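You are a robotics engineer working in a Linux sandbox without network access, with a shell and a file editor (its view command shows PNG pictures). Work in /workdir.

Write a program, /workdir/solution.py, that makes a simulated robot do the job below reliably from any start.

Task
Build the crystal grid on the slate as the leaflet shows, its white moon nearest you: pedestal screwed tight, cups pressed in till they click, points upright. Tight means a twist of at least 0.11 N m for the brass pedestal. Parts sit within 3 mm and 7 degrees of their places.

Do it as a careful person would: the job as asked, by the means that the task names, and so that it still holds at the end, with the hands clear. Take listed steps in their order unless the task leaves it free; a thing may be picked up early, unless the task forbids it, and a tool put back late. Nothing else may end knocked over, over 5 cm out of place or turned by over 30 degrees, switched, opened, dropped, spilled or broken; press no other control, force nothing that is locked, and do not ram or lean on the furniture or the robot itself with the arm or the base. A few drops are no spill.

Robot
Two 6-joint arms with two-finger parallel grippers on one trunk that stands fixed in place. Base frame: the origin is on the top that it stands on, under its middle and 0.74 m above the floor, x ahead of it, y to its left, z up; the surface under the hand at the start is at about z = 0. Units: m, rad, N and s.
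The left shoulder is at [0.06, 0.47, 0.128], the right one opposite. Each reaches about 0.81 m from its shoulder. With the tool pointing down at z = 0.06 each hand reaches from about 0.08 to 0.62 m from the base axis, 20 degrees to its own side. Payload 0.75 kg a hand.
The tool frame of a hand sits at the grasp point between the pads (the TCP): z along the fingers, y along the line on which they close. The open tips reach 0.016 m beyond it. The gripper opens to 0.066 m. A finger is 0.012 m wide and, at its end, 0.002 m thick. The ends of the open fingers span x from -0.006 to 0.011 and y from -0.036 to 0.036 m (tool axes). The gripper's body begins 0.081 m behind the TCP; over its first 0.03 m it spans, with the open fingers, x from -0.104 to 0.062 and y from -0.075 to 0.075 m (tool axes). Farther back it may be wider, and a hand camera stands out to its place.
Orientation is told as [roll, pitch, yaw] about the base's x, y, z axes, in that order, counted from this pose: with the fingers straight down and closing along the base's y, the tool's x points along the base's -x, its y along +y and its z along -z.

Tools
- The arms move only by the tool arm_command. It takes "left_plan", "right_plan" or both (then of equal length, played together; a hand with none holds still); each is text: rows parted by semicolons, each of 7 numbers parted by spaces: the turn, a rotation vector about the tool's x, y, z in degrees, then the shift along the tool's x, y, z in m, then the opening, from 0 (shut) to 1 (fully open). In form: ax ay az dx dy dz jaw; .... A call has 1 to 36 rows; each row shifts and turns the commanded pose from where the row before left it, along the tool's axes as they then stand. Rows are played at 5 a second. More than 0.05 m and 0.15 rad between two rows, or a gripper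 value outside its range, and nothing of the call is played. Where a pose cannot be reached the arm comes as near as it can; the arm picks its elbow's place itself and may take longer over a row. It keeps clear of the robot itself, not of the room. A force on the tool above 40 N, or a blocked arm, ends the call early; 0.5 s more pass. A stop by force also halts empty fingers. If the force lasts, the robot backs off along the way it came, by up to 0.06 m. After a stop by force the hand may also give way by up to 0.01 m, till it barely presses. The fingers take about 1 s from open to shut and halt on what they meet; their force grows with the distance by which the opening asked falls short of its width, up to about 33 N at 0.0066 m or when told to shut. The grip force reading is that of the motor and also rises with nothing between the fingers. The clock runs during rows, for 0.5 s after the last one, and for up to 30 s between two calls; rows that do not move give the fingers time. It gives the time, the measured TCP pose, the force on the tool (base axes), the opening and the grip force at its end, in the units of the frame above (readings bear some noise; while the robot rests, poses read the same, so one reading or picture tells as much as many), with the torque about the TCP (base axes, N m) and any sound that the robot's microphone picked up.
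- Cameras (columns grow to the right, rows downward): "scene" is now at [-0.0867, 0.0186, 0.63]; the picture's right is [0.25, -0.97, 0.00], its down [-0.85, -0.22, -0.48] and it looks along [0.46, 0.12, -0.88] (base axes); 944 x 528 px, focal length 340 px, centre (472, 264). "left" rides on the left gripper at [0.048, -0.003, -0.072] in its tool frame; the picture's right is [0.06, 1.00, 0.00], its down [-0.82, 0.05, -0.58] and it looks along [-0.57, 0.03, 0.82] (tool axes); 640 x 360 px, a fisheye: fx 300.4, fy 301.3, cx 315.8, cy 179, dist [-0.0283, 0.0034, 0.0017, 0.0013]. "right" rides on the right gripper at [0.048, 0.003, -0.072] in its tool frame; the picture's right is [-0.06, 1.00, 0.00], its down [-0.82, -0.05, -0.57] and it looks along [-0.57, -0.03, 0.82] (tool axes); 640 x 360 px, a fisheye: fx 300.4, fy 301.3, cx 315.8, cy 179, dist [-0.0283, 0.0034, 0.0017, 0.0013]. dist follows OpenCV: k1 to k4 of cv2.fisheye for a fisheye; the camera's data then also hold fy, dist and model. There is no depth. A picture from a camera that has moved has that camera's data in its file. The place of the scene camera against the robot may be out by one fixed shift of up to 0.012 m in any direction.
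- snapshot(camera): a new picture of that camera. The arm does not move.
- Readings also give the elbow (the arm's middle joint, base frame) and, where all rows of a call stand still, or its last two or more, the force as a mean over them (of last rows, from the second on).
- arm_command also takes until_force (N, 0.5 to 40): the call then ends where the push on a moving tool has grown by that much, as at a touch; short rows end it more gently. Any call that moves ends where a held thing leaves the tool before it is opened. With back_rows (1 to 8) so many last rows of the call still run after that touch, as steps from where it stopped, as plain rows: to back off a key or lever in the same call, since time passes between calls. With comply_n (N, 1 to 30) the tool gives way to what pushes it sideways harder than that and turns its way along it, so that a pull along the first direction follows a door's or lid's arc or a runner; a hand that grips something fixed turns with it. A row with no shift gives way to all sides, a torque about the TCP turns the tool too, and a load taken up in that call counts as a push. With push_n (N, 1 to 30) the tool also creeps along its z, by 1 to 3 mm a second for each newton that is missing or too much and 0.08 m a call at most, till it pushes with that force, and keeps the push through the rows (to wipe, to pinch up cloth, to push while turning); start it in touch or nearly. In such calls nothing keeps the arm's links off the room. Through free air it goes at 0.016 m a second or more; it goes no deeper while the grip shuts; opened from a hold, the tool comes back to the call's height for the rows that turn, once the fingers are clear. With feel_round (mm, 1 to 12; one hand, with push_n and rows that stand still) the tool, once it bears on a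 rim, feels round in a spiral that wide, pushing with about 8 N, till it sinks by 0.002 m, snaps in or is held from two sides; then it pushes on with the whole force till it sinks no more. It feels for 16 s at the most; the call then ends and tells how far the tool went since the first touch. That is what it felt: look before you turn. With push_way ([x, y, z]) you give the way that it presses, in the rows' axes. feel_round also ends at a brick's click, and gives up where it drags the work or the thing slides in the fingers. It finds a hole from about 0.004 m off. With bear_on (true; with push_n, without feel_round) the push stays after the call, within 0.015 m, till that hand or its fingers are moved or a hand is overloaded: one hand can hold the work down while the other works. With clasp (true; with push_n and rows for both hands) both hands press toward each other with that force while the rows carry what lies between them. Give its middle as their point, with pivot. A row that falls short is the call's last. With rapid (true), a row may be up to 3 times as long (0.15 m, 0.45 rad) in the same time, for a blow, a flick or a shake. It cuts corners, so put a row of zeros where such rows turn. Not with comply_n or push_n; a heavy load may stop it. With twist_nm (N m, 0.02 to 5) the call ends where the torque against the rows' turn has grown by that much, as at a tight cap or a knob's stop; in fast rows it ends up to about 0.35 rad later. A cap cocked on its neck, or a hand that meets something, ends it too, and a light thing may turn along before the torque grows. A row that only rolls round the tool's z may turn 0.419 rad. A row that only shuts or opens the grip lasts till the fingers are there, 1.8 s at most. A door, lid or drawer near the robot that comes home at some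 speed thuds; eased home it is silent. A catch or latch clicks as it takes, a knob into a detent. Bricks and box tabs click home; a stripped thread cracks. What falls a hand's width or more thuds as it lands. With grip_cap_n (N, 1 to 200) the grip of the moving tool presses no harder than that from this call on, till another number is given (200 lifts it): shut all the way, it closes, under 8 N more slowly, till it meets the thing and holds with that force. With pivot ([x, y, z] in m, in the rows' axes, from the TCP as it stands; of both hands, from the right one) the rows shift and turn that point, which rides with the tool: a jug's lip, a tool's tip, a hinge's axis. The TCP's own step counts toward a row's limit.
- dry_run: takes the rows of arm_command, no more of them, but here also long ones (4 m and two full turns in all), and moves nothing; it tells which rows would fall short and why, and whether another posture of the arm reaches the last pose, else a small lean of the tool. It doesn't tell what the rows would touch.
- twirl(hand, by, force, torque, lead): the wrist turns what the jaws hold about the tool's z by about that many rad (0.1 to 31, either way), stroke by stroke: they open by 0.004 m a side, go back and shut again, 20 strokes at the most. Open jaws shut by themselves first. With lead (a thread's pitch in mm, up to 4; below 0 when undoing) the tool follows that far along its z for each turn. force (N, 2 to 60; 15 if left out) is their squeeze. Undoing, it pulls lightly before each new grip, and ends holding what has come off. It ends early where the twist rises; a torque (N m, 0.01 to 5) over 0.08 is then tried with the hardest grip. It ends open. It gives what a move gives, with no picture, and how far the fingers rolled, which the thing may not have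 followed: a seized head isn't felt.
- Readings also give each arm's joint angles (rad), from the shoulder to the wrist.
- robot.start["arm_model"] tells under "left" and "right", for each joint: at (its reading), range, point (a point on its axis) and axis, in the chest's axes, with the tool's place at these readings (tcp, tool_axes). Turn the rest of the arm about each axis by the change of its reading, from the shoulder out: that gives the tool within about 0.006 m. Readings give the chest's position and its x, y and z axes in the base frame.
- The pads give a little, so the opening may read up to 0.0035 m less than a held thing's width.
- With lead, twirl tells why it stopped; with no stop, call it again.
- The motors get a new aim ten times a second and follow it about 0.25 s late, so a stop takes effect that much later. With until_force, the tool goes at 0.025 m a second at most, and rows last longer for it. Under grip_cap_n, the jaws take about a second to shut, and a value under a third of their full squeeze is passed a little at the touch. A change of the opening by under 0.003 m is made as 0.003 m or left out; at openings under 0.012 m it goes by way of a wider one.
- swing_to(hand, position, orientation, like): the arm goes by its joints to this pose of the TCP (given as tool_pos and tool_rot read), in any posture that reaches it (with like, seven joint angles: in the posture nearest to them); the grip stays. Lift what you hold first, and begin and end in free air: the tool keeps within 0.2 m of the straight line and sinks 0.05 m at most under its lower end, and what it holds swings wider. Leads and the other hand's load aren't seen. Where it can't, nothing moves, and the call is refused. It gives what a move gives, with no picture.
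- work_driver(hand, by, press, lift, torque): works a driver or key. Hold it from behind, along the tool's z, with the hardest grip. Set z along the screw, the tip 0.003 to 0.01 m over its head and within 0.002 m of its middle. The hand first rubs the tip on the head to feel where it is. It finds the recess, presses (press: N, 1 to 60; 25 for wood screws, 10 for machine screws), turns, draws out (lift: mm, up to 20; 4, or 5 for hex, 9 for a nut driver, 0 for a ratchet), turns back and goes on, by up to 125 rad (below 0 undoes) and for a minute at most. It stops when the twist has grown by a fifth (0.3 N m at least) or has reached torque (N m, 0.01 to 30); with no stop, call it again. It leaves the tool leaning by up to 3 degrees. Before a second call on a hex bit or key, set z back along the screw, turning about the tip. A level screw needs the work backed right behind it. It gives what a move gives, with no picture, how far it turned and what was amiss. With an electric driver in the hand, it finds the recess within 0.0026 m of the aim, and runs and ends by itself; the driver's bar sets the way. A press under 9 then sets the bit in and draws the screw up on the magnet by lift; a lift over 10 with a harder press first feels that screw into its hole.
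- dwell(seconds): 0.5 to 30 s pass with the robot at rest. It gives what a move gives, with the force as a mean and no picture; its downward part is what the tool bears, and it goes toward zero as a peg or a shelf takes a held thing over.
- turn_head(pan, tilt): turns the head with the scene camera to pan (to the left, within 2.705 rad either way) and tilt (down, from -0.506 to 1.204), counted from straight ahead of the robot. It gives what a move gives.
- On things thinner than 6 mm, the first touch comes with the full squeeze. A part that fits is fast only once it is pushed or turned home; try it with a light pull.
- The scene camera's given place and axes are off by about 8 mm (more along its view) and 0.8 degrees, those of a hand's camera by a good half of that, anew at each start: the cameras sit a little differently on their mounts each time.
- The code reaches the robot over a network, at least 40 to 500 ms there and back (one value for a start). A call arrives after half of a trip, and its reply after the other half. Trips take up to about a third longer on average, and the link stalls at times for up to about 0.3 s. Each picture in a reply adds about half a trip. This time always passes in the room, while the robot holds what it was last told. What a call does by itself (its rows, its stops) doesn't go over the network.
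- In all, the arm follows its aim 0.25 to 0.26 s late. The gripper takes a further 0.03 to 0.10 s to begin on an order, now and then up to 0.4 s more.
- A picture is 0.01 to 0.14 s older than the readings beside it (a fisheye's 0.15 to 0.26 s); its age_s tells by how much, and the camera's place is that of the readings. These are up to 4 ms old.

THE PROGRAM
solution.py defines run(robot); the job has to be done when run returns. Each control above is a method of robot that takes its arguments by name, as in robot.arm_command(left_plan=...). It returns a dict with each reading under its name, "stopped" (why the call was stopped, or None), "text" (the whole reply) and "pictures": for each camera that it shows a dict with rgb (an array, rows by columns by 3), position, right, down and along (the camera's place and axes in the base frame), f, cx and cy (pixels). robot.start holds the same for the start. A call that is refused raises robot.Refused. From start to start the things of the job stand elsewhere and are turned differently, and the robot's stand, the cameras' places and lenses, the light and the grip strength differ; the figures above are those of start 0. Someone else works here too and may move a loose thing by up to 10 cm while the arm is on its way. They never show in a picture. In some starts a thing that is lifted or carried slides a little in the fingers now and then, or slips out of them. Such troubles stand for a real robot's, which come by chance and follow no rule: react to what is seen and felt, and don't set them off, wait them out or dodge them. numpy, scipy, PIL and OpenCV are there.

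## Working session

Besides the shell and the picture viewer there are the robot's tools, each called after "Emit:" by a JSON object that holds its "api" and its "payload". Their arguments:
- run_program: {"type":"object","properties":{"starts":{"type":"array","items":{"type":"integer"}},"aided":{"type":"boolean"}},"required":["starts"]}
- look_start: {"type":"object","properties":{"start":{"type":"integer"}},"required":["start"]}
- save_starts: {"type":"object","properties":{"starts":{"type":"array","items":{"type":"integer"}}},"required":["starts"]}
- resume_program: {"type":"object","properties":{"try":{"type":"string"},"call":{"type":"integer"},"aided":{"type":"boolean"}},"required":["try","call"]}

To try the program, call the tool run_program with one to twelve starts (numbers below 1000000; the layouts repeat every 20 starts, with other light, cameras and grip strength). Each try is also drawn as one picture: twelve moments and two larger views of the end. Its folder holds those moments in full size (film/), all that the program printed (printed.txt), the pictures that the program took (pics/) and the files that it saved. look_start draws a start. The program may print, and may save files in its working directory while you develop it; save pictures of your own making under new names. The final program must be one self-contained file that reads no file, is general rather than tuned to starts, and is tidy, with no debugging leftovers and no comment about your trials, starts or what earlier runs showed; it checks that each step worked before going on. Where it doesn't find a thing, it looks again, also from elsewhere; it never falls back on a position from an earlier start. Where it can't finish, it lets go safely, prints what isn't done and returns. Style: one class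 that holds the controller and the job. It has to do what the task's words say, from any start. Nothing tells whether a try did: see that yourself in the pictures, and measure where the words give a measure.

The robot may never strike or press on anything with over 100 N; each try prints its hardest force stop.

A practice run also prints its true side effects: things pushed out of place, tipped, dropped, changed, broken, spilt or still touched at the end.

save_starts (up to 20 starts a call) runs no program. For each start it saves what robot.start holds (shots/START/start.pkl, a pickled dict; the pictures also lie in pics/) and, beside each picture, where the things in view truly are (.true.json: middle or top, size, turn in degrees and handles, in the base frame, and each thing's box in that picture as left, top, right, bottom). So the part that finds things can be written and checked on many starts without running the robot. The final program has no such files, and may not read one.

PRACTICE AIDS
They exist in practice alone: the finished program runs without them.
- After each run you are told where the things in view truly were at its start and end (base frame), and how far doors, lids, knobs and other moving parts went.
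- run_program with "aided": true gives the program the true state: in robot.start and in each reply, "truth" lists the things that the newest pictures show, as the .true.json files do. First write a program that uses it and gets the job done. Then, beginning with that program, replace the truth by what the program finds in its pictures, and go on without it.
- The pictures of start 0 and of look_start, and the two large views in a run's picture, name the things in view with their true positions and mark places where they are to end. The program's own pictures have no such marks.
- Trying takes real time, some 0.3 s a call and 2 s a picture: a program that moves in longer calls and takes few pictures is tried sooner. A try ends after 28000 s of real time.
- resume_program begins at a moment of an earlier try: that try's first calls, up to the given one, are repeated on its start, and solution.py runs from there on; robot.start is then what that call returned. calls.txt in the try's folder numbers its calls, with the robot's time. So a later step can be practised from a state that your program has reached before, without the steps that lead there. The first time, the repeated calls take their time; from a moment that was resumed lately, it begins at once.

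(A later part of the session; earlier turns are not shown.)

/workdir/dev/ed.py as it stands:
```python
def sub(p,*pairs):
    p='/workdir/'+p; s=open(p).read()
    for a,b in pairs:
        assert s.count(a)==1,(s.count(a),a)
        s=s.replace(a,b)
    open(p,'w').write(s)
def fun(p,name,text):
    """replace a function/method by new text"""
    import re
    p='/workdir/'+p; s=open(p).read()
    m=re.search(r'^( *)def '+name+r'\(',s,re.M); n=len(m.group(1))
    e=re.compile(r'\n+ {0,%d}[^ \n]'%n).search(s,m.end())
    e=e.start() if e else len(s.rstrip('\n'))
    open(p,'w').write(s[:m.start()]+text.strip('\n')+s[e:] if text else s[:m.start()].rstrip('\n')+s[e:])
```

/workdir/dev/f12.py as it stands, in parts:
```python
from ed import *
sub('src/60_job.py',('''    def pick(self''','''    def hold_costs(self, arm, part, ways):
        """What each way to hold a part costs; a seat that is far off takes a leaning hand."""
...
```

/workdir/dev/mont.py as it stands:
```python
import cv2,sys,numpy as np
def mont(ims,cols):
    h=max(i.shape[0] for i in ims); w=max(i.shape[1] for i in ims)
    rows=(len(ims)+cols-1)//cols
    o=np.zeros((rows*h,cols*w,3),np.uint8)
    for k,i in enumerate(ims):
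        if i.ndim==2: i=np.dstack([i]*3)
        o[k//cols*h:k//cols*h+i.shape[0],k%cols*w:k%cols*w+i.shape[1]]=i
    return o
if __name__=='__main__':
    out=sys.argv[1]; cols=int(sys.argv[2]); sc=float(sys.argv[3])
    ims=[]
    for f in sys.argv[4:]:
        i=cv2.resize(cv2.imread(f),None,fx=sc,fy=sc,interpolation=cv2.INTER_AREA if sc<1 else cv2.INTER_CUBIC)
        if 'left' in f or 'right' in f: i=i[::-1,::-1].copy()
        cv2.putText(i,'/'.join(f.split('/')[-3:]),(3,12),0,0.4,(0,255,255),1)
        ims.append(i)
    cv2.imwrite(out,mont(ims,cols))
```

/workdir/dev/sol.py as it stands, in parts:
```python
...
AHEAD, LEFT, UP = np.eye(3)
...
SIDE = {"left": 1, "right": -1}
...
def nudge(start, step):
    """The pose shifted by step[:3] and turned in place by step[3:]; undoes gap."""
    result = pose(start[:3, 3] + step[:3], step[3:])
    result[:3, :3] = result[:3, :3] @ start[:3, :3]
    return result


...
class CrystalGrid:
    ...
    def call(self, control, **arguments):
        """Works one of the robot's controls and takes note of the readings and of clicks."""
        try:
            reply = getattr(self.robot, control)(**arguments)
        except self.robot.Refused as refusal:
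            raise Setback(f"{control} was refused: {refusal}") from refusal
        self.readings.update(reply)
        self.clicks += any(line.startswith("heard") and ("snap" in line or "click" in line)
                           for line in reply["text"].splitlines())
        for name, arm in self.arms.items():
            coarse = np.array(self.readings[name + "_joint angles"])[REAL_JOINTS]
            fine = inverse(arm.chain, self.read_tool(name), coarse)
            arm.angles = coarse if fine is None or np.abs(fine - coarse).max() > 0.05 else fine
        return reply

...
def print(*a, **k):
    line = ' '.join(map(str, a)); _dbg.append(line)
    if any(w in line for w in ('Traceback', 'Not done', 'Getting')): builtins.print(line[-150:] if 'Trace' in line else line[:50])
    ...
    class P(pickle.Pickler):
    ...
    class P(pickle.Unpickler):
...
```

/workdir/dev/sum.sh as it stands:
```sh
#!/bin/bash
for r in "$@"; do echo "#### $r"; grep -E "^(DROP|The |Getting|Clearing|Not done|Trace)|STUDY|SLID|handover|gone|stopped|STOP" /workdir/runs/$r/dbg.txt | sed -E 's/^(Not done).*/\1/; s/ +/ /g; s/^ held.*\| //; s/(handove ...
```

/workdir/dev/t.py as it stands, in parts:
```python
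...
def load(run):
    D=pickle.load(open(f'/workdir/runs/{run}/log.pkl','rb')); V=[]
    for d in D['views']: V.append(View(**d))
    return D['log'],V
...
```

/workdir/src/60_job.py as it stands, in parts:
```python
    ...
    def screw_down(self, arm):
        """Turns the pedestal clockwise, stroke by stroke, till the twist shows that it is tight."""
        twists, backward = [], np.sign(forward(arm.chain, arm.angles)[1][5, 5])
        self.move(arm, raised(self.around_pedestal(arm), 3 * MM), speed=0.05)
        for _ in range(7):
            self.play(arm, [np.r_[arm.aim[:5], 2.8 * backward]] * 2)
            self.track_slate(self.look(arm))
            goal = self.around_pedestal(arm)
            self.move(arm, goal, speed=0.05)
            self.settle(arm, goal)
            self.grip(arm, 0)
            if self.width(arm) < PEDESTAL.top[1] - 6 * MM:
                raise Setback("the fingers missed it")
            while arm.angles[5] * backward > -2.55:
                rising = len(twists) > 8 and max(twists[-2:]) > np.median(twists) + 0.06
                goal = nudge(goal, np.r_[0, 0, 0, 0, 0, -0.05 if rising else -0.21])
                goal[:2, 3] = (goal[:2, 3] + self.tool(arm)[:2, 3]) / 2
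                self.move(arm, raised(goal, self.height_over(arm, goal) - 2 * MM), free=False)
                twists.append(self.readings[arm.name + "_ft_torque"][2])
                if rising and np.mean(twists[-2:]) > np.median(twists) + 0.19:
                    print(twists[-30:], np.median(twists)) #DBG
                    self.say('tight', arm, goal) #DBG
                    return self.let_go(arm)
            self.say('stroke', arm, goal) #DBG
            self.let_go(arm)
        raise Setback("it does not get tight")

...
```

Emit:
{"api": "run_program", "payload": {"starts": [100,101,102,103,104,105,106,107,108,109,110,111], "aided": true}}

```text
start 100: the program ran to its end; ended at 836 s after 594 calls; force stops 0; side effects: none; picture: runs/028_start100/film.png
truly, at the start (base frame, m): amethyst ball middle [0.323, -0.23, 0.036], turned 90.0 degrees; red stone ball middle [0.176, -0.265, 0.03], turned 90.0 degrees; milky quartz point middle [0.118, 0.34, 0.039], turned 98.0 degrees; orange stone ball middle [0.176, 0.265, 0.03], turned 90.0 degrees; pink calcite point middle [0.183, 0.34, 0.039], turned 115.0 degrees; yellow stone ball middle [0.108, -0.265, 0.03], turned 90.0 degrees; milky quartz point middle [0.248, 0.34, 0.039], turned 132.0 degrees; green stone ball middle [0.108, 0.265, 0.03], turned 90.0 degrees; pink calcite point middle [0.118, -0.34, 0.039], turned 149.0 degrees; teal stone ball middle [0.244, -0.265, 0.03], turned 90.0 degrees; milky quartz point middle [0.183, -0.34, 0.039], turned 166.0 degrees; blue stone ball middle [0.244, 0.265, 0.03], turned 90.0 degrees; pink calcite point middle [0.248, -0.34, 0.039], turned -177.0 degrees; brass pedestal middle [0.323, 0.23, 0.037], turned 90.0 degrees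; brass cup middle [0.118, 0.195, 0.025], turned 90.0 degrees; brass cup middle [0.178, 0.195, 0.025], turned 90.0 degrees
truly, at the end (base frame, m): amethyst ball middle [0.218, -0.001, 0.097], turned 120.0 degrees; red stone ball middle [0.125, 0.053, 0.052], turned 120.0 degrees; milky quartz point middle [0.157, -0.001, 0.042], turned 30.0 degrees; orange stone ball middle [0.218, 0.107, 0.052], turned 89.0 degrees; pink calcite point middle [0.187, 0.053, 0.042], turned 90.0 degrees; yellow stone ball middle [0.312, 0.053, 0.052], turned 75.0 degrees; milky quartz point middle [0.249, 0.053, 0.042], turned 89.0 degrees; green stone ball middle [0.312, -0.055, 0.052], turned 104.0 degrees; pink calcite point middle [0.187, -0.054, 0.042], turned 151.0 degrees; teal stone ball middle [0.218, -0.109, 0.052], turned 106.0 degrees; milky quartz point middle [0.249, -0.055, 0.042], turned 150.0 degrees; blue stone ball middle [0.125, -0.055, 0.052], turned 60.0 degrees; pink calcite point middle [0.281, -0.001, 0.042], turned -149.0 degrees; brass pedestal middle [0.218, -0.001, 0.053], turned 59.0 degrees; brass cup middle [0.218, 0.107, 0.028], turned 89.0 degrees; brass cup middle [0.312, 0.053, 0.028], turned 90.0 degrees

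start 101: the program ran to its end; ended at 1091 s after 605 calls; force stops 0; side effects: none; picture: runs/028_start101/film.png
truly, at the start (base frame, m): amethyst ball middle [0.323, -0.23, 0.036], turned 90.0 degrees; red stone ball middle [0.176, -0.265, 0.03], turned 90.0 degrees; milky quartz point middle [0.118, 0.34, 0.039], turned 98.0 degrees; orange stone ball middle [0.176, 0.265, 0.03], turned 90.0 degrees; pink calcite point middle [0.183, 0.34, 0.039], turned 115.0 degrees; yellow stone ball middle [0.108, -0.265, 0.03], turned 90.0 degrees; milky quartz point middle [0.248, 0.34, 0.039], turned 132.0 degrees; green stone ball middle [0.108, 0.265, 0.03], turned 90.0 degrees; pink calcite point middle [0.118, -0.34, 0.039], turned 149.0 degrees; teal stone ball middle [0.244, -0.265, 0.03], turned 90.0 degrees; milky quartz point middle [0.183, -0.34, 0.039], turned 166.0 degrees; blue stone ball middle [0.244, 0.265, 0.03], turned 90.0 degrees; pink calcite point middle [0.248, -0.34, 0.039], turned -177.0 degrees; brass pedestal middle [0.323, 0.23, 0.037], turned 90.0 degrees; brass cup middle [0.118, 0.195, 0.025], turned 90.0 degrees; brass cup middle [0.178, 0.195, 0.025], turned 90.0 degrees
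truly, at the end (base frame, m): amethyst ball middle [0.218, -0.001, 0.097], turned 120.0 degrees; red stone ball middle [0.125, 0.053, 0.052], turned 103.0 degrees; milky quartz point middle [0.156, -0.001, 0.042], turned 30.0 degrees; orange stone ball middle [0.218, 0.107, 0.052], turned 90.0 degrees; pink calcite point middle [0.187, 0.053, 0.042], turned 90.0 degrees; yellow stone ball middle [0.312, 0.053, 0.052], turned 75.0 degrees; milky quartz point middle [0.249, 0.052, 0.042], turned 90.0 degrees; green stone ball middle [0.312, -0.055, 0.052], turned 104.0 degrees; pink calcite point middle [0.188, -0.054, 0.042], turned 150.0 degrees; teal stone ball middle [0.218, -0.109, 0.052], turned 105.0 degrees; milky quartz point middle [0.249, -0.054, 0.042], turned -150.0 degrees; blue stone ball middle [0.125, -0.055, 0.052], turned 45.0 degrees; pink calcite point middle [0.28, -0.001, 0.042], turned -150.0 degrees; brass pedestal middle [0.218, -0.001, 0.053], turned 61.0 degrees; brass cup middle [0.125, 0.053, 0.028], turned 90.0 degrees; brass cup middle [0.218, 0.107, 0.028], turned 90.0 degrees

start 102: the program ran to its end; ended at 950 s after 583 calls; force stops 0; side effects: none; picture: runs/028_start102/film.png
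truly, at the start (base frame, m): amethyst ball middle [0.323, -0.23, 0.036], turned 90.0 degrees; red stone ball middle [0.176, -0.265, 0.03], turned 90.0 degrees; milky quartz point middle [0.118, 0.34, 0.039], turned 98.0 degrees; orange stone ball middle [0.176, 0.265, 0.03], turned 90.0 degrees; pink calcite point middle [0.183, 0.34, 0.039], turned 115.0 degrees; yellow stone ball middle [0.108, -0.265, 0.03], turned 90.0 degrees; milky quartz point middle [0.248, 0.34, 0.039], turned 132.0 degrees; green stone ball middle [0.108, 0.265, 0.03], turned 90.0 degrees; pink calcite point middle [0.118, -0.34, 0.039], turned 149.0 degrees; teal stone ball middle [0.244, -0.265, 0.03], turned 90.0 degrees; milky quartz point middle [0.183, -0.34, 0.039], turned 166.0 degrees; blue stone ball middle [0.244, 0.265, 0.03], turned 90.0 degrees; pink calcite point middle [0.248, -0.34, 0.039], turned -177.0 degrees; brass pedestal middle [0.323, 0.23, 0.037], turned 90.0 degrees; brass cup middle [0.118, 0.195, 0.025], turned 90.0 degrees; brass cup middle [0.178, 0.195, 0.025], turned 90.0 degrees
truly, at the end (base frame, m): amethyst ball middle [0.218, -0.001, 0.097], turned 120.0 degrees; red stone ball middle [0.125, 0.053, 0.052], turned 135.0 degrees; milky quartz point middle [0.156, -0.001, 0.042], turned 30.0 degrees; orange stone ball middle [0.218, 0.107, 0.052], turned 89.0 degrees; pink calcite point middle [0.187, 0.053, 0.042], turned 90.0 degrees; yellow stone ball middle [0.312, 0.053, 0.052], turned 75.0 degrees; milky quartz point middle [0.249, 0.052, 0.042], turned 90.0 degrees; green stone ball middle [0.312, -0.055, 0.052], turned 106.0 degrees; pink calcite point middle [0.188, -0.054, 0.042], turned 150.0 degrees; teal stone ball middle [0.218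, -0.109, 0.052], turned 105.0 degrees; milky quartz point middle [0.249, -0.054, 0.042], turned -150.0 degrees; blue stone ball middle [0.125, -0.055, 0.052], turned 43.0 degrees; pink calcite point middle [0.28, 0.0, 0.042], turned -150.0 degrees; brass pedestal middle [0.218, -0.001, 0.053], turned 60.0 degrees; brass cup middle [0.218, 0.107, 0.028], turned 105.0 degrees; brass cup middle [0.312, 0.053, 0.028], turned 90.0 degrees

start 103: the program ran to its end; ended at 917 s after 609 calls; force stops 0; side effects: none; picture: runs/028_start103/film.png
truly, at the start (base frame, m): amethyst ball middle [0.323, -0.23, 0.036], turned 90.0 degrees; red stone ball middle [0.176, -0.265, 0.03], turned 90.0 degrees; milky quartz point middle [0.118, 0.34, 0.039], turned 98.0 degrees; orange stone ball middle [0.176, 0.265, 0.03], turned 90.0 degrees; pink calcite point middle [0.183, 0.34, 0.039], turned 115.0 degrees; yellow stone ball middle [0.108, -0.265, 0.03], turned 90.0 degrees; milky quartz point middle [0.248, 0.34, 0.039], turned 132.0 degrees; green stone ball middle [0.108, 0.265, 0.03], turned 90.0 degrees; pink calcite point middle [0.118, -0.34, 0.039], turned 149.0 degrees; teal stone ball middle [0.244, -0.265, 0.03], turned 90.0 degrees; milky quartz point middle [0.183, -0.34, 0.039], turned 166.0 degrees; blue stone ball middle [0.244, 0.265, 0.03], turned 90.0 degrees; pink calcite point middle [0.248, -0.34, 0.039], turned -177.0 degrees; brass pedestal middle [0.323, 0.23, 0.037], turned 90.0 degrees; brass cup middle [0.118, 0.195, 0.025], turned 90.0 degrees; brass cup middle [0.178, 0.195, 0.025], turned 90.0 degrees
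truly, at the end (base frame, m): amethyst ball middle [0.218, -0.001, 0.097], turned 120.0 degrees; red stone ball middle [0.125, 0.053, 0.052], turned 120.0 degrees; milky quartz point middle [0.157, 0.0, 0.042], turned 90.0 degrees; orange stone ball middle [0.218, 0.107, 0.052], turned 90.0 degrees; pink calcite point middle [0.187, 0.053, 0.042], turned 90.0 degrees; yellow stone ball middle [0.312, 0.053, 0.052], turned 75.0 degrees; milky quartz point middle [0.249, 0.054, 0.042], turned 90.0 degrees; green stone ball middle [0.312, -0.055, 0.052], turned 105.0 degrees; pink calcite point middle [0.187, -0.054, 0.042], turned 150.0 degrees; teal stone ball middle [0.218, -0.109, 0.052], turned 107.0 degrees; milky quartz point middle [0.249, -0.054, 0.042], turned -150.0 degrees; blue stone ball middle [0.125, -0.055, 0.052], turned 46.0 degrees; pink calcite point middle [0.281, 0.0, 0.042], turned -150.0 degrees; brass pedestal middle [0.218, -0.001, 0.053], turned 60.0 degrees; brass cup middle [0.125, 0.053, 0.028], turned 90.0 degrees; brass cup middle [0.218, 0.107, 0.028], turned 105.0 degrees

start 104: the program ran to its end; ended at 778 s after 583 calls; force stops 0; side effects: none; picture: runs/028_start104/film.png
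truly, at the start (base frame, m): amethyst ball middle [0.323, -0.23, 0.036], turned 90.0 degrees; red stone ball middle [0.176, -0.265, 0.03], turned 90.0 degrees; milky quartz point middle [0.118, 0.34, 0.039], turned 98.0 degrees; orange stone ball middle [0.176, 0.265, 0.03], turned 90.0 degrees; pink calcite point middle [0.183, 0.34, 0.039], turned 115.0 degrees; yellow stone ball middle [0.108, -0.265, 0.03], turned 90.0 degrees; milky quartz point middle [0.248, 0.34, 0.039], turned 132.0 degrees; green stone ball middle [0.108, 0.265, 0.03], turned 90.0 degrees; pink calcite point middle [0.118, -0.34, 0.039], turned 149.0 degrees; teal stone ball middle [0.244, -0.265, 0.03], turned 90.0 degrees; milky quartz point middle [0.183, -0.34, 0.039], turned 166.0 degrees; blue stone ball middle [0.244, 0.265, 0.03], turned 90.0 degrees; pink calcite point middle [0.248, -0.34, 0.039], turned -177.0 degrees; brass pedestal middle [0.323, 0.23, 0.037], turned 90.0 degrees; brass cup middle [0.118, 0.195, 0.025], turned 90.0 degrees; brass cup middle [0.178, 0.195, 0.025], turned 90.0 degrees
truly, at the end (base frame, m): amethyst ball middle [0.218, 0.0, 0.097], turned 119.0 degrees; red stone ball middle [0.125, 0.054, 0.052], turned 120.0 degrees; milky quartz point middle [0.156, 0.0, 0.042], turned 30.0 degrees; orange stone ball middle [0.218, 0.108, 0.052], turned 92.0 degrees; pink calcite point middle [0.188, 0.053, 0.042], turned 90.0 degrees; yellow stone ball middle [0.312, 0.053, 0.052], turned 77.0 degrees; milky quartz point middle [0.249, 0.053, 0.042], turned 90.0 degrees; green stone ball middle [0.312, -0.055, 0.052], turned 106.0 degrees; pink calcite point middle [0.188, -0.054, 0.042], turned 151.0 degrees; teal stone ball middle [0.218, -0.108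, 0.052], turned 105.0 degrees; milky quartz point middle [0.249, -0.054, 0.042], turned -150.0 degrees; blue stone ball middle [0.125, -0.054, 0.052], turned 45.0 degrees; pink calcite point middle [0.28, -0.001, 0.042], turned -150.0 degrees; brass pedestal middle [0.218, 0.0, 0.053], turned 60.0 degrees; brass cup middle [0.125, 0.054, 0.028], turned 90.0 degrees; brass cup middle [0.218, 0.108, 0.028], turned 90.0 degrees

start 105: the program ran to its end; ended at 872 s after 591 calls; force stops 0; side effects: none; picture: runs/028_start105/film.png
truly, at the start (base frame, m): amethyst ball middle [0.323, -0.23, 0.036], turned 90.0 degrees; red stone ball middle [0.176, -0.265, 0.03], turned 90.0 degrees; milky quartz point middle [0.118, 0.34, 0.039], turned 98.0 degrees; orange stone ball middle [0.176, 0.265, 0.03], turned 90.0 degrees; pink calcite point middle [0.183, 0.34, 0.039], turned 115.0 degrees; yellow stone ball middle [0.108, -0.265, 0.03], turned 90.0 degrees; milky quartz point middle [0.248, 0.34, 0.039], turned 132.0 degrees; green stone ball middle [0.108, 0.265, 0.03], turned 90.0 degrees; pink calcite point middle [0.118, -0.34, 0.039], turned 149.0 degrees; teal stone ball middle [0.244, -0.265, 0.03], turned 90.0 degrees; milky quartz point middle [0.183, -0.34, 0.039], turned 166.0 degrees; blue stone ball middle [0.244, 0.265, 0.03], turned 90.0 degrees; pink calcite point middle [0.248, -0.34, 0.039], turned -177.0 degrees; brass pedestal middle [0.323, 0.23, 0.037], turned 90.0 degrees; brass cup middle [0.118, 0.195, 0.025], turned 90.0 degrees; brass cup middle [0.178, 0.195, 0.025], turned 90.0 degrees
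truly, at the end (base frame, m): amethyst ball middle [0.218, 0.0, 0.097], turned 119.0 degrees; red stone ball middle [0.125, 0.054, 0.052], turned 117.0 degrees; milky quartz point middle [0.156, -0.001, 0.042], turned 30.0 degrees; orange stone ball middle [0.218, 0.108, 0.052], turned 90.0 degrees; pink calcite point middle [0.188, 0.053, 0.042], turned 90.0 degrees; yellow stone ball middle [0.312, 0.053, 0.052], turned 75.0 degrees; milky quartz point middle [0.25, 0.054, 0.042], turned 90.0 degrees; green stone ball middle [0.312, -0.055, 0.052], turned 104.0 degrees; pink calcite point middle [0.188, -0.055, 0.042], turned 150.0 degrees; teal stone ball middle [0.218, -0.108, 0.052], turned 104.0 degrees; milky quartz point middle [0.25, -0.054, 0.042], turned -149.0 degrees; blue stone ball middle [0.125, -0.054, 0.052], turned 45.0 degrees; pink calcite point middle [0.281, -0.001, 0.042], turned -150.0 degrees; brass pedestal middle [0.218, 0.0, 0.053], turned 45.0 degrees; brass cup middle [0.218, 0.108, 0.028], turned 105.0 degrees; brass cup middle [0.312, 0.053, 0.028], turned 90.0 degrees

start 106: the program ran to its end; ended at 792 s after 580 calls; force stops 0; side effects: none; picture: runs/028_start106/film.png
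truly, at the start (base frame, m): amethyst ball middle [0.323, -0.23, 0.036], turned 90.0 degrees; red stone ball middle [0.176, -0.265, 0.03], turned 90.0 degrees; milky quartz point middle [0.118, 0.34, 0.039], turned 98.0 degrees; orange stone ball middle [0.176, 0.265, 0.03], turned 90.0 degrees; pink calcite point middle [0.183, 0.34, 0.039], turned 115.0 degrees; yellow stone ball middle [0.108, -0.265, 0.03], turned 90.0 degrees; milky quartz point middle [0.248, 0.34, 0.039], turned 132.0 degrees; green stone ball middle [0.108, 0.265, 0.03], turned 90.0 degrees; pink calcite point middle [0.118, -0.34, 0.039], turned 149.0 degrees; teal stone ball middle [0.244, -0.265, 0.03], turned 90.0 degrees; milky quartz point middle [0.183, -0.34, 0.039], turned 166.0 degrees; blue stone ball middle [0.244, 0.265, 0.03], turned 90.0 degrees; pink calcite point middle [0.248, -0.34, 0.039], turned -177.0 degrees; brass pedestal middle [0.323, 0.23, 0.037], turned 90.0 degrees; brass cup middle [0.118, 0.195, 0.025], turned 90.0 degrees; brass cup middle [0.178, 0.195, 0.025], turned 90.0 degrees
truly, at the end (base frame, m): amethyst ball middle [0.218, -0.001, 0.097], turned 120.0 degrees; red stone ball middle [0.125, 0.053, 0.052], turned 120.0 degrees; milky quartz point middle [0.156, 0.0, 0.042], turned 30.0 degrees; orange stone ball middle [0.218, 0.107, 0.052], turned 90.0 degrees; pink calcite point middle [0.187, 0.053, 0.042], turned 89.0 degrees; yellow stone ball middle [0.312, 0.053, 0.052], turned 74.0 degrees; milky quartz point middle [0.249, 0.053, 0.042], turned 89.0 degrees; green stone ball middle [0.312, -0.055, 0.052], turned 105.0 degrees; pink calcite point middle [0.187, -0.054, 0.042], turned 150.0 degrees; teal stone ball middle [0.218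, -0.109, 0.052], turned 105.0 degrees; milky quartz point middle [0.249, -0.054, 0.042], turned 150.0 degrees; blue stone ball middle [0.125, -0.055, 0.052], turned 45.0 degrees; pink calcite point middle [0.28, -0.001, 0.042], turned -150.0 degrees; brass pedestal middle [0.218, -0.001, 0.053], turned 60.0 degrees; brass cup middle [0.218, 0.107, 0.028], turned 90.0 degrees; brass cup middle [0.312, 0.053, 0.028], turned 90.0 degrees

start 107: the program ran to its end; ended at 900 s after 568 calls; force stops 0; side effects: none; picture: runs/028_start107/film.png
truly, at the start (base frame, m): amethyst ball middle [0.323, -0.23, 0.036], turned 90.0 degrees; red stone ball middle [0.176, -0.265, 0.03], turned 90.0 degrees; milky quartz point middle [0.118, 0.34, 0.039], turned 98.0 degrees; orange stone ball middle [0.176, 0.265, 0.03], turned 90.0 degrees; pink calcite point middle [0.183, 0.34, 0.039], turned 115.0 degrees; yellow stone ball middle [0.108, -0.265, 0.03], turned 90.0 degrees; milky quartz point middle [0.248, 0.34, 0.039], turned 132.0 degrees; green stone ball middle [0.108, 0.265, 0.03], turned 90.0 degrees; pink calcite point middle [0.118, -0.34, 0.039], turned 149.0 degrees; teal stone ball middle [0.244, -0.265, 0.03], turned 90.0 degrees; milky quartz point middle [0.183, -0.34, 0.039], turned 166.0 degrees; blue stone ball middle [0.244, 0.265, 0.03], turned 90.0 degrees; pink calcite point middle [0.248, -0.34, 0.039], turned -177.0 degrees; brass pedestal middle [0.323, 0.23, 0.037], turned 90.0 degrees; brass cup middle [0.118, 0.195, 0.025], turned 90.0 degrees; brass cup middle [0.178, 0.195, 0.025], turned 90.0 degrees
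truly, at the end (base frame, m): amethyst ball middle [0.218, -0.001, 0.097], turned 120.0 degrees; red stone ball middle [0.125, 0.053, 0.052], turned 120.0 degrees; milky quartz point middle [0.156, -0.002, 0.042], turned 30.0 degrees; orange stone ball middle [0.218, 0.107, 0.052], turned 89.0 degrees; pink calcite point middle [0.188, 0.053, 0.042], turned 90.0 degrees; yellow stone ball middle [0.312, 0.053, 0.052], turned 75.0 degrees; milky quartz point middle [0.25, 0.052, 0.042], turned 89.0 degrees; green stone ball middle [0.312, -0.055, 0.052], turned 109.0 degrees; pink calcite point middle [0.187, -0.055, 0.042], turned 150.0 degrees; teal stone ball middle [0.218, -0.109, 0.052], turned 105.0 degrees; milky quartz point middle [0.25, -0.054, 0.042], turned 150.0 degrees; blue stone ball middle [0.125, -0.055, 0.052], turned 45.0 degrees; pink calcite point middle [0.28, -0.001, 0.042], turned -150.0 degrees; brass pedestal middle [0.218, -0.001, 0.053], turned 60.0 degrees; brass cup middle [0.218, 0.107, 0.028], turned 90.0 degrees; brass cup middle [0.312, 0.053, 0.028], turned 90.0 degrees

start 108: the program ran to its end; ended at 752 s after 574 calls; force stops 0; side effects: none; picture: runs/028_start108/film.png
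truly, at the start (base frame, m): amethyst ball middle [0.323, -0.23, 0.036], turned 90.0 degrees; red stone ball middle [0.176, -0.265, 0.03], turned 90.0 degrees; milky quartz point middle [0.118, 0.34, 0.039], turned 98.0 degrees; orange stone ball middle [0.176, 0.265, 0.03], turned 90.0 degrees; pink calcite point middle [0.183, 0.34, 0.039], turned 115.0 degrees; yellow stone ball middle [0.108, -0.265, 0.03], turned 90.0 degrees; milky quartz point middle [0.248, 0.34, 0.039], turned 132.0 degrees; green stone ball middle [0.108, 0.265, 0.03], turned 90.0 degrees; pink calcite point middle [0.118, -0.34, 0.039], turned 149.0 degrees; teal stone ball middle [0.244, -0.265, 0.03], turned 90.0 degrees; milky quartz point middle [0.183, -0.34, 0.039], turned 166.0 degrees; blue stone ball middle [0.244, 0.265, 0.03], turned 90.0 degrees; pink calcite point middle [0.248, -0.34, 0.039], turned -177.0 degrees; brass pedestal middle [0.323, 0.23, 0.037], turned 90.0 degrees; brass cup middle [0.118, 0.195, 0.025], turned 90.0 degrees; brass cup middle [0.178, 0.195, 0.025], turned 90.0 degrees
truly, at the end (base frame, m): amethyst ball middle [0.218, -0.001, 0.097], turned 120.0 degrees; red stone ball middle [0.125, 0.053, 0.052], turned 120.0 degrees; milky quartz point middle [0.157, -0.001, 0.042], turned 30.0 degrees; orange stone ball middle [0.218, 0.107, 0.052], turned 90.0 degrees; pink calcite point middle [0.188, 0.053, 0.042], turned 90.0 degrees; yellow stone ball middle [0.312, 0.053, 0.052], turned 75.0 degrees; milky quartz point middle [0.249, 0.054, 0.042], turned 90.0 degrees; green stone ball middle [0.312, -0.055, 0.052], turned 104.0 degrees; pink calcite point middle [0.188, -0.054, 0.042], turned 150.0 degrees; teal stone ball middle [0.218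, -0.109, 0.052], turned 104.0 degrees; milky quartz point middle [0.249, -0.054, 0.042], turned 150.0 degrees; blue stone ball middle [0.125, -0.055, 0.052], turned 45.0 degrees; pink calcite point middle [0.281, -0.001, 0.042], turned -150.0 degrees; brass pedestal middle [0.218, -0.001, 0.053], turned 62.0 degrees; brass cup middle [0.125, 0.053, 0.028], turned 90.0 degrees; brass cup middle [0.218, 0.107, 0.028], turned 105.0 degrees

start 109: the program ran to its end; ended at 1030 s after 557 calls; force stops 0; side effects: none; picture: runs/028_start109/film.png
truly, at the start (base frame, m): amethyst ball middle [0.323, -0.23, 0.036], turned 90.0 degrees; red stone ball middle [0.176, -0.265, 0.03], turned 90.0 degrees; milky quartz point middle [0.118, 0.34, 0.039], turned 98.0 degrees; orange stone ball middle [0.176, 0.265, 0.03], turned 90.0 degrees; pink calcite point middle [0.183, 0.34, 0.039], turned 115.0 degrees; yellow stone ball middle [0.108, -0.265, 0.03], turned 90.0 degrees; milky quartz point middle [0.248, 0.34, 0.039], turned 132.0 degrees; green stone ball middle [0.108, 0.265, 0.03], turned 90.0 degrees; pink calcite point middle [0.118, -0.34, 0.039], turned 149.0 degrees; teal stone ball middle [0.244, -0.265, 0.03], turned 90.0 degrees; milky quartz point middle [0.183, -0.34, 0.039], turned 166.0 degrees; blue stone ball middle [0.244, 0.265, 0.03], turned 90.0 degrees; pink calcite point middle [0.248, -0.34, 0.039], turned -177.0 degrees; brass pedestal middle [0.323, 0.23, 0.037], turned 90.0 degrees; brass cup middle [0.118, 0.195, 0.025], turned 90.0 degrees; brass cup middle [0.178, 0.195, 0.025], turned 90.0 degrees
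truly, at the end (base frame, m): amethyst ball middle [0.219, -0.001, 0.097], turned 120.0 degrees; red stone ball middle [0.125, 0.053, 0.052], turned 120.0 degrees; milky quartz point middle [0.157, -0.001, 0.042], turned 30.0 degrees; orange stone ball middle [0.219, 0.107, 0.052], turned 90.0 degrees; pink calcite point middle [0.188, 0.052, 0.042], turned 90.0 degrees; yellow stone ball middle [0.312, 0.053, 0.052], turned 76.0 degrees; milky quartz point middle [0.25, 0.053, 0.042], turned 90.0 degrees; green stone ball middle [0.312, -0.055, 0.052], turned 105.0 degrees; pink calcite point middle [0.188, -0.054, 0.042], turned 150.0 degrees; teal stone ball middle [0.219, -0.109, 0.052], turned 105.0 degrees; milky quartz point middle [0.25, -0.054, 0.042], turned 150.0 degrees; blue stone ball middle [0.125, -0.055, 0.052], turned 45.0 degrees; pink calcite point middle [0.281, -0.002, 0.042], turned -149.0 degrees; brass pedestal middle [0.219, -0.001, 0.053], turned 60.0 degrees; brass cup middle [0.219, 0.107, 0.028], turned 91.0 degrees; brass cup middle [0.312, 0.053, 0.028], turned 90.0 degrees

start 110: the program ran to its end; ended at 869 s after 605 calls; force stops 0; side effects: none; picture: runs/028_start110/film.png
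truly, at the start (base frame, m): amethyst ball middle [0.323, -0.23, 0.036], turned 90.0 degrees; red stone ball middle [0.176, -0.265, 0.03], turned 90.0 degrees; milky quartz point middle [0.118, 0.34, 0.039], turned 98.0 degrees; orange stone ball middle [0.176, 0.265, 0.03], turned 90.0 degrees; pink calcite point middle [0.183, 0.34, 0.039], turned 115.0 degrees; yellow stone ball middle [0.108, -0.265, 0.03], turned 90.0 degrees; milky quartz point middle [0.248, 0.34, 0.039], turned 132.0 degrees; green stone ball middle [0.108, 0.265, 0.03], turned 90.0 degrees; pink calcite point middle [0.118, -0.34, 0.039], turned 149.0 degrees; teal stone ball middle [0.244, -0.265, 0.03], turned 90.0 degrees; milky quartz point middle [0.183, -0.34, 0.039], turned 166.0 degrees; blue stone ball middle [0.244, 0.265, 0.03], turned 90.0 degrees; pink calcite point middle [0.248, -0.34, 0.039], turned -177.0 degrees; brass pedestal middle [0.323, 0.23, 0.037], turned 90.0 degrees; brass cup middle [0.118, 0.195, 0.025], turned 90.0 degrees; brass cup middle [0.178, 0.195, 0.025], turned 90.0 degrees
truly, at the end (base frame, m): amethyst ball middle [0.218, 0.0, 0.097], turned 119.0 degrees; red stone ball middle [0.125, 0.054, 0.052], turned 135.0 degrees; milky quartz point middle [0.156, 0.0, 0.042], turned 30.0 degrees; orange stone ball middle [0.218, 0.108, 0.052], turned 89.0 degrees; pink calcite point middle [0.187, 0.054, 0.042], turned 90.0 degrees; yellow stone ball middle [0.312, 0.054, 0.052], turned 74.0 degrees; milky quartz point middle [0.249, 0.053, 0.042], turned 90.0 degrees; green stone ball middle [0.312, -0.054, 0.052], turned 104.0 degrees; pink calcite point middle [0.187, -0.054, 0.042], turned 150.0 degrees; teal stone ball middle [0.218, -0.108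, 0.052], turned 108.0 degrees; milky quartz point middle [0.249, -0.054, 0.042], turned 150.0 degrees; blue stone ball middle [0.125, -0.054, 0.052], turned 30.0 degrees; pink calcite point middle [0.28, 0.0, 0.042], turned -150.0 degrees; brass pedestal middle [0.218, 0.0, 0.053], turned 60.0 degrees; brass cup middle [0.218, 0.108, 0.028], turned 90.0 degrees; brass cup middle [0.312, 0.054, 0.028], turned 89.0 degrees

start 111: the program ran to its end; ended at 826 s after 593 calls; force stops 0; side effects: none; picture: runs/028_start111/film.png
truly, at the start (base frame, m): amethyst ball middle [0.323, -0.23, 0.036], turned 90.0 degrees; red stone ball middle [0.176, -0.265, 0.03], turned 90.0 degrees; milky quartz point middle [0.118, 0.34, 0.039], turned 98.0 degrees; orange stone ball middle [0.176, 0.265, 0.03], turned 90.0 degrees; pink calcite point middle [0.183, 0.34, 0.039], turned 115.0 degrees; yellow stone ball middle [0.108, -0.265, 0.03], turned 90.0 degrees; milky quartz point middle [0.248, 0.34, 0.039], turned 132.0 degrees; green stone ball middle [0.108, 0.265, 0.03], turned 90.0 degrees; pink calcite point middle [0.118, -0.34, 0.039], turned 149.0 degrees; teal stone ball middle [0.244, -0.265, 0.03], turned 90.0 degrees; milky quartz point middle [0.183, -0.34, 0.039], turned 166.0 degrees; blue stone ball middle [0.244, 0.265, 0.03], turned 90.0 degrees; pink calcite point middle [0.248, -0.34, 0.039], turned -177.0 degrees; brass pedestal middle [0.323, 0.23, 0.037], turned 90.0 degrees; brass cup middle [0.118, 0.195, 0.025], turned 90.0 degrees; brass cup middle [0.178, 0.195, 0.025], turned 90.0 degrees
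truly, at the end (base frame, m): amethyst ball middle [0.218, -0.001, 0.097], turned 119.0 degrees; red stone ball middle [0.125, 0.053, 0.052], turned 105.0 degrees; milky quartz point middle [0.156, -0.001, 0.042], turned 30.0 degrees; orange stone ball middle [0.218, 0.107, 0.052], turned 90.0 degrees; pink calcite point middle [0.187, 0.053, 0.042], turned 90.0 degrees; yellow stone ball middle [0.312, 0.053, 0.052], turned 76.0 degrees; milky quartz point middle [0.249, 0.053, 0.042], turned 90.0 degrees; green stone ball middle [0.312, -0.055, 0.052], turned 105.0 degrees; pink calcite point middle [0.187, -0.055, 0.042], turned 150.0 degrees; teal stone ball middle [0.218, -0.109, 0.052], turned 106.0 degrees; milky quartz point middle [0.249, -0.055, 0.042], turned -150.0 degrees; blue stone ball middle [0.125, -0.055, 0.052], turned 45.0 degrees; pink calcite point middle [0.28, -0.001, 0.042], turned -150.0 degrees; brass pedestal middle [0.218, -0.001, 0.053], turned 60.0 degrees; brass cup middle [0.125, 0.053, 0.028], turned 90.0 degrees; brass cup middle [0.218, 0.107, 0.028], turned 90.0 degrees
```

```bash
cd /workdir; for d in runs/028_*; do dev/sum.sh $(basename $d); done
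```

```text
#### 028_start100
The crystal grid is built.
#### 028_start101
The crystal grid is built.
#### 028_start102
The crystal grid is built.
#### 028_start103
 [453] arm_command ['stopped in row 3 (left hand): the held thing left the tool; the commanded pose is now the
The white point: it slipped out of the left hand.
 STUDY white point [-99. 339.9 14.1] tilt 0 0.62 0.28
The crystal grid is built.
#### 028_start104
The crystal grid is built.
#### 028_start105
The crystal grid is built.
#### 028_start106
[0.7 0.1 5.6 0. 1.1 0.1] 0.51 w 18.9 SLID
The crystal grid is built.
#### 028_start107
The crystal grid is built.
#### 028_start108
The crystal grid is built.
#### 028_start109
The crystal grid is built.
#### 028_start110
[-2.7 0.3 10.4 -0.1 9.9 0. ] 0.66 w 21.8 SLID
The crystal grid is built.
#### 028_start111
The crystal grid is built.
```

```bash
cd /workdir/dev; cat > f24.py <<'E'
from t import *
import glob,os,re
np.set_printoptions(precision=2)
for d in sorted(glob.glob('../runs/'+sys.argv[1]+'_*')):
    L=pickle.load(open(d+'/log.pkl','rb'))['log']; txt=open(d+'/dbg.txt').read()
    n=int(re.findall(r'(\d+) +\d+s tight',txt)[-1]); arm='left' if 'left_plan' in L[n-1]['k'] else 'right'
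    tw=[e['o'][arm+'_ft_torque'][2] for e in L[n-12:n]]
    heard=[l for e in L for l in e['o']['text'].split('\n') if l.startswith('heard')]
    F=max(norm(e['o'][a+'_force']) for e in L for a in SIDE if a+'_force' in e['o'])
    T=[e['o']['truth'] for e in L if 'truth' in e['o'] and e['control']=='snapshot'][-1]
    put=np.array([[float(x) for x in re.findall(r'-?[\d.]+',l)] for l in txt.split('\n') if 'PUT' in l])
    print(d[-3:],np.array(tw),len(heard),'F %.0f'%F,'n',len(T),'tilt',max(t['tilt'] for t in T if 'ball' not in t['name']),'put',np.abs(put[:,:3]).max(axis=0),put[:,6].min(),'press',max(map(int,re.findall(r'press (\d+)',txt))))
print(set(heard)); print([(t['name'],t.get('centre')) for t in T if 'cup' in t['name'] or 'slate' in t['name']])
E
python3 f24.py 028; cat ../runs/028_start105/printed.txt | head; ls ../runs/028_start105
```

```text
100 [0.24 0.23 0.25 0.28 0.25 0.27 0.27 0.18 0.02 0.09 0.4  0.32] 6 F 18 n 16 tilt 0 put [0.4 1.2 0.2] 0.53 press 18
101 [0.09 0.09 0.09 0.06 0.19 0.18 0.23 0.19 0.27 0.23 0.29 0.5 ] 6 F 20 n 16 tilt 0 put [0.4 1.  0.2] 0.56 press 18
102 [0.11 0.06 0.17 0.15 0.13 0.19 0.2  0.2  0.26 0.28 0.26 0.44] 6 F 21 n 16 tilt 0 put [0.5 1.1 0.2] 0.58 press 18
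103 [0.12 0.24 0.24 0.23 0.2  0.21 0.23 0.19 0.13 0.26 0.23 0.4 ] 6 F 19 n 16 tilt 0 put [0.6 1.2 0.2] 0.55 press 18
104 [0.04 0.07 0.07 0.1  0.09 0.07 0.14 0.24 0.26 0.24 0.27 0.52] 6 F 21 n 16 tilt 0 put [0.6 1.2 0.2] 0.56 press 18
105 [0.05 0.09 0.08 0.07 0.05 0.06 0.17 0.23 0.24 0.24 0.27 0.54] 6 F 22 n 16 tilt 0 put [0.4 1.3 0.1] 0.55 press 24
106 [0.12 0.08 0.15 0.18 0.18 0.21 0.2  0.24 0.26 0.26 0.26 0.53] 6 F 21 n 16 tilt 0 put [0.5 1.3 0.3] 0.49 press 18
107 [0.09 0.11 0.09 0.11 0.12 0.12 0.14 0.26 0.25 0.27 0.29 0.42] 6 F 18 n 16 tilt 0 put [0.5 1.2 0.2] 0.56 press 18
108 [0.07 0.03 0.08 0.09 0.15 0.13 0.18 0.2  0.19 0.23 0.27 0.28] 6 F 23 n 16 tilt 0 put [0.4 1.2 0.4] 0.57 press 18
109 [0.09 0.07 0.1  0.08 0.17 0.19 0.21 0.27 0.23 0.27 0.28 0.71] 6 F 19 n 16 tilt 0 put [0.4 1.2 0.2] 0.55 press 18
110 [0.11 0.09 0.1  0.09 0.05 0.13 0.18 0.22 0.26 0.27 0.27 0.66] 6 F 21 n 16 tilt 0 put [0.5 1.3 0.2] 0.48 press 18
111 [0.06 0.11 0.07 0.08 0.09 0.1  0.11 0.24 0.23 0.23 0.26 0.43] 6 F 20 n 16 tilt 0 put [0.5 1.2 0.2] 0.59 press 18
{'heard: snap'}
[('brass cup', [0.125, 0.053, 0.028]), ('brass cup', [0.218, 0.107, 0.028])]
calls.txt
dbg.txt
film
film.png
log.pkl
pics
printed.txt
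solution.py
```

View /workdir/runs/028_start105/film.png

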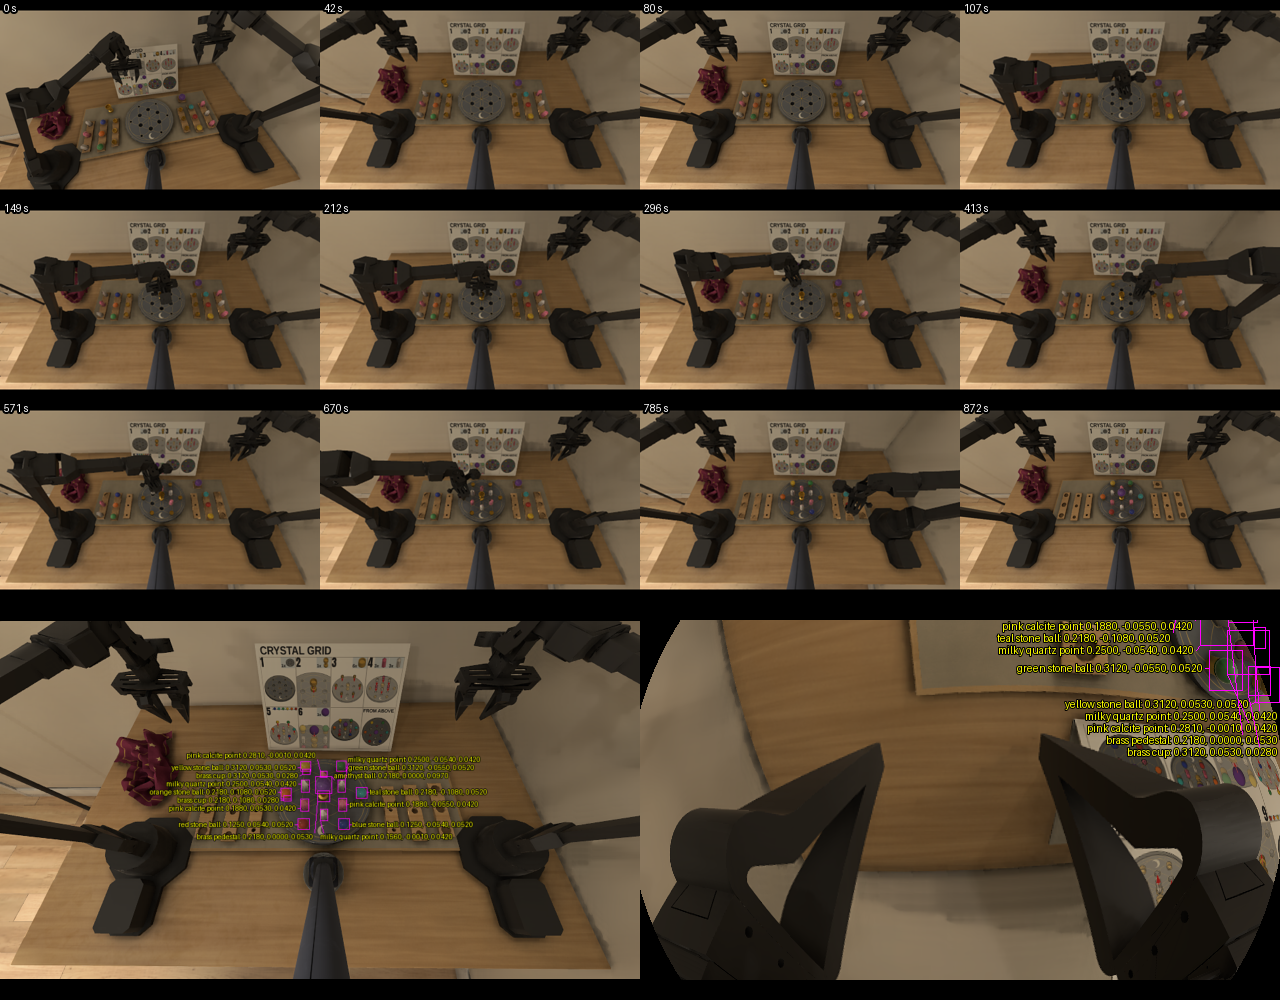

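```bash
cd /workdir/dev; cat > f25.py <<'E'
from t import *
import glob,re
im=np.full((400,1200,3),255,np.uint8); rng=np.random.default_rng(0); pk=[]
for d in sorted(glob.glob('../runs/02[68]_*') if len(sys.argv)<2 else glob.glob('../runs/'+sys.argv[1]+'_*')):
    L=pickle.load(open(d+'/log.pkl','rb'))['log']; txt=open(d+'/dbg.txt').read()
    n=int(re.findall(r'(\d+) +\d+s tight',txt)[-1]); arm='left' if 'left_plan' in L[n-1]['k'] else 'right'
    a=0;P=[]; E=[e['o'] for e in L[:n] if arm+'_width' in e['o']]
    for e,p in zip(E[:-60:-1],E[-2::-1]):
        if e[arm+'_width']<0.035 and p[arm+'_width']<0.035:
            P.append((a,e[arm+'_ft_torque'][2])); a+=abs(e[arm+'_joint angles'][6]-p[arm+'_joint angles'][6])
    pk.append(P[0][1]); c=rng.integers(0,200,3).tolist()
    Q=np.array([(1150-a*500,380-t*400) for a,t in P]).astype(np.int32); cv2.polylines(im,[Q],0,c,1,cv2.LINE_AA)
for t in np.arange(0,1,0.1): cv2.putText(im,'%.1f -'%t,(1155,int(384-t*400)),0,0.4,(0,0,0))
for a in np.arange(0,2.3,0.2): cv2.putText(im,'|%.1f'%a,(int(1150-a*500),397),0,0.4,(0,0,0))
cv2.imwrite('m1.jpg',im); print(pk)
E
python3 f25.py
```

```text
[0.5, 0.66, 0.38, 0.29, 0.46, 0.36, 0.55, 0.37, 0.32, 0.5, 0.44, 0.4, 0.52, 0.54, 0.53, 0.42, 0.28, 0.71, 0.66, 0.43]
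```

View /workdir/dev/m1.jpg

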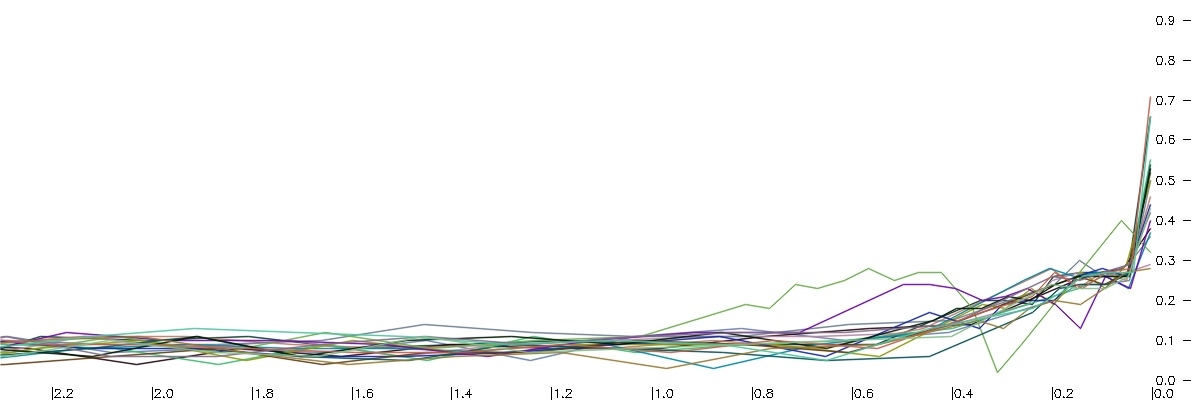

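```bash
cd /workdir/dev; cat > e.py <<'E'
from ed import *
sub('src/60_job.py',
('''                rising = len(twists) > 8 and max(twists[-2:]) > np.median(twists) + 0.06
                goal = nudge(goal, np.r_[0, 0, 0, 0, 0, -0.05 if rising else -0.21])
''','''                rise = max(twists[-5:]) - np.median(twists) if twists else 0
                goal = nudge(goal, np.r_[0, 0, 0, -UP * np.interp(rise, (0.04, 0.08, 0.15), (0.21, 0.06, 0.025))])
'''),
('''                if rising and np.mean(twists[-2:]) > np.median(twists) + 0.19:
''','''                if np.mean(twists[-2:]) > min(np.median(twists), IDLE_TWIST) + TIGHT_TWIST:
'''))
E
python3 e.py; grep -n -A32 "def screw_down" ../src/60_job.py | grep -v DBG; grep -h -B1 " tight " ../runs/02[4678]_*/dbg.txt | grep '^\[' | awk '{print $NF}' | cut -c1-5 | sort | uniq -c
```

```text
306:    def screw_down(self, arm):
307-        """Turns the pedestal clockwise, stroke by stroke, till the twist shows that it is tight."""
308-        twists, backward = [], np.sign(forward(arm.chain, arm.angles)[1][5, 5])
309-        self.move(arm, raised(self.around_pedestal(arm), 3 * MM), speed=0.05)
310-        for _ in range(7):
311-            self.play(arm, [np.r_[arm.aim[:5], 2.8 * backward]] * 2)
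312-            self.track_slate(self.look(arm))
313-            goal = self.around_pedestal(arm)
314-            self.move(arm, goal, speed=0.05)
315-            self.settle(arm, goal)
316-            self.grip(arm, 0)
317-            if self.width(arm) < PEDESTAL.top[1] - 6 * MM:
318-                raise Setback("the fingers missed it")
319-            while arm.angles[5] * backward > -2.55:
320-                rise = max(twists[-5:]) - np.median(twists) if twists else 0
321-                goal = nudge(goal, np.r_[0, 0, 0, -UP * np.interp(rise, (0.04, 0.08, 0.15), (0.21, 0.06, 0.025))])
322-                goal[:2, 3] = (goal[:2, 3] + self.tool(arm)[:2, 3]) / 2
323-                self.move(arm, raised(goal, self.height_over(arm, goal) - 2 * MM), free=False)
324-                twists.append(self.readings[arm.name + "_ft_torque"][2])
325-                if np.mean(twists[-2:]) > min(np.median(twists), IDLE_TWIST) + TIGHT_TWIST:
328-                    return self.let_go(arm)
330-            self.let_go(arm)
331-        raise Setback("it does not get tight")
332-
333-    def around_pedestal(self, arm):
334-        height = PEDESTAL.seated + PEDESTAL.top[0] + PADS[2] + 1.5 * MM
335-        return hand_pose(apply(self.slate, UP * height), yaw_of(self.tool(arm)))
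336-
337-    def in_seat(self, part, where, slack=3 * MM):
338-        miss = where[:3, 3] - (self.slate @ part.seat)[:3, 3]
      2 0.07
     18 0.08
      7 0.09
      2 0.095
      3 0.1
```

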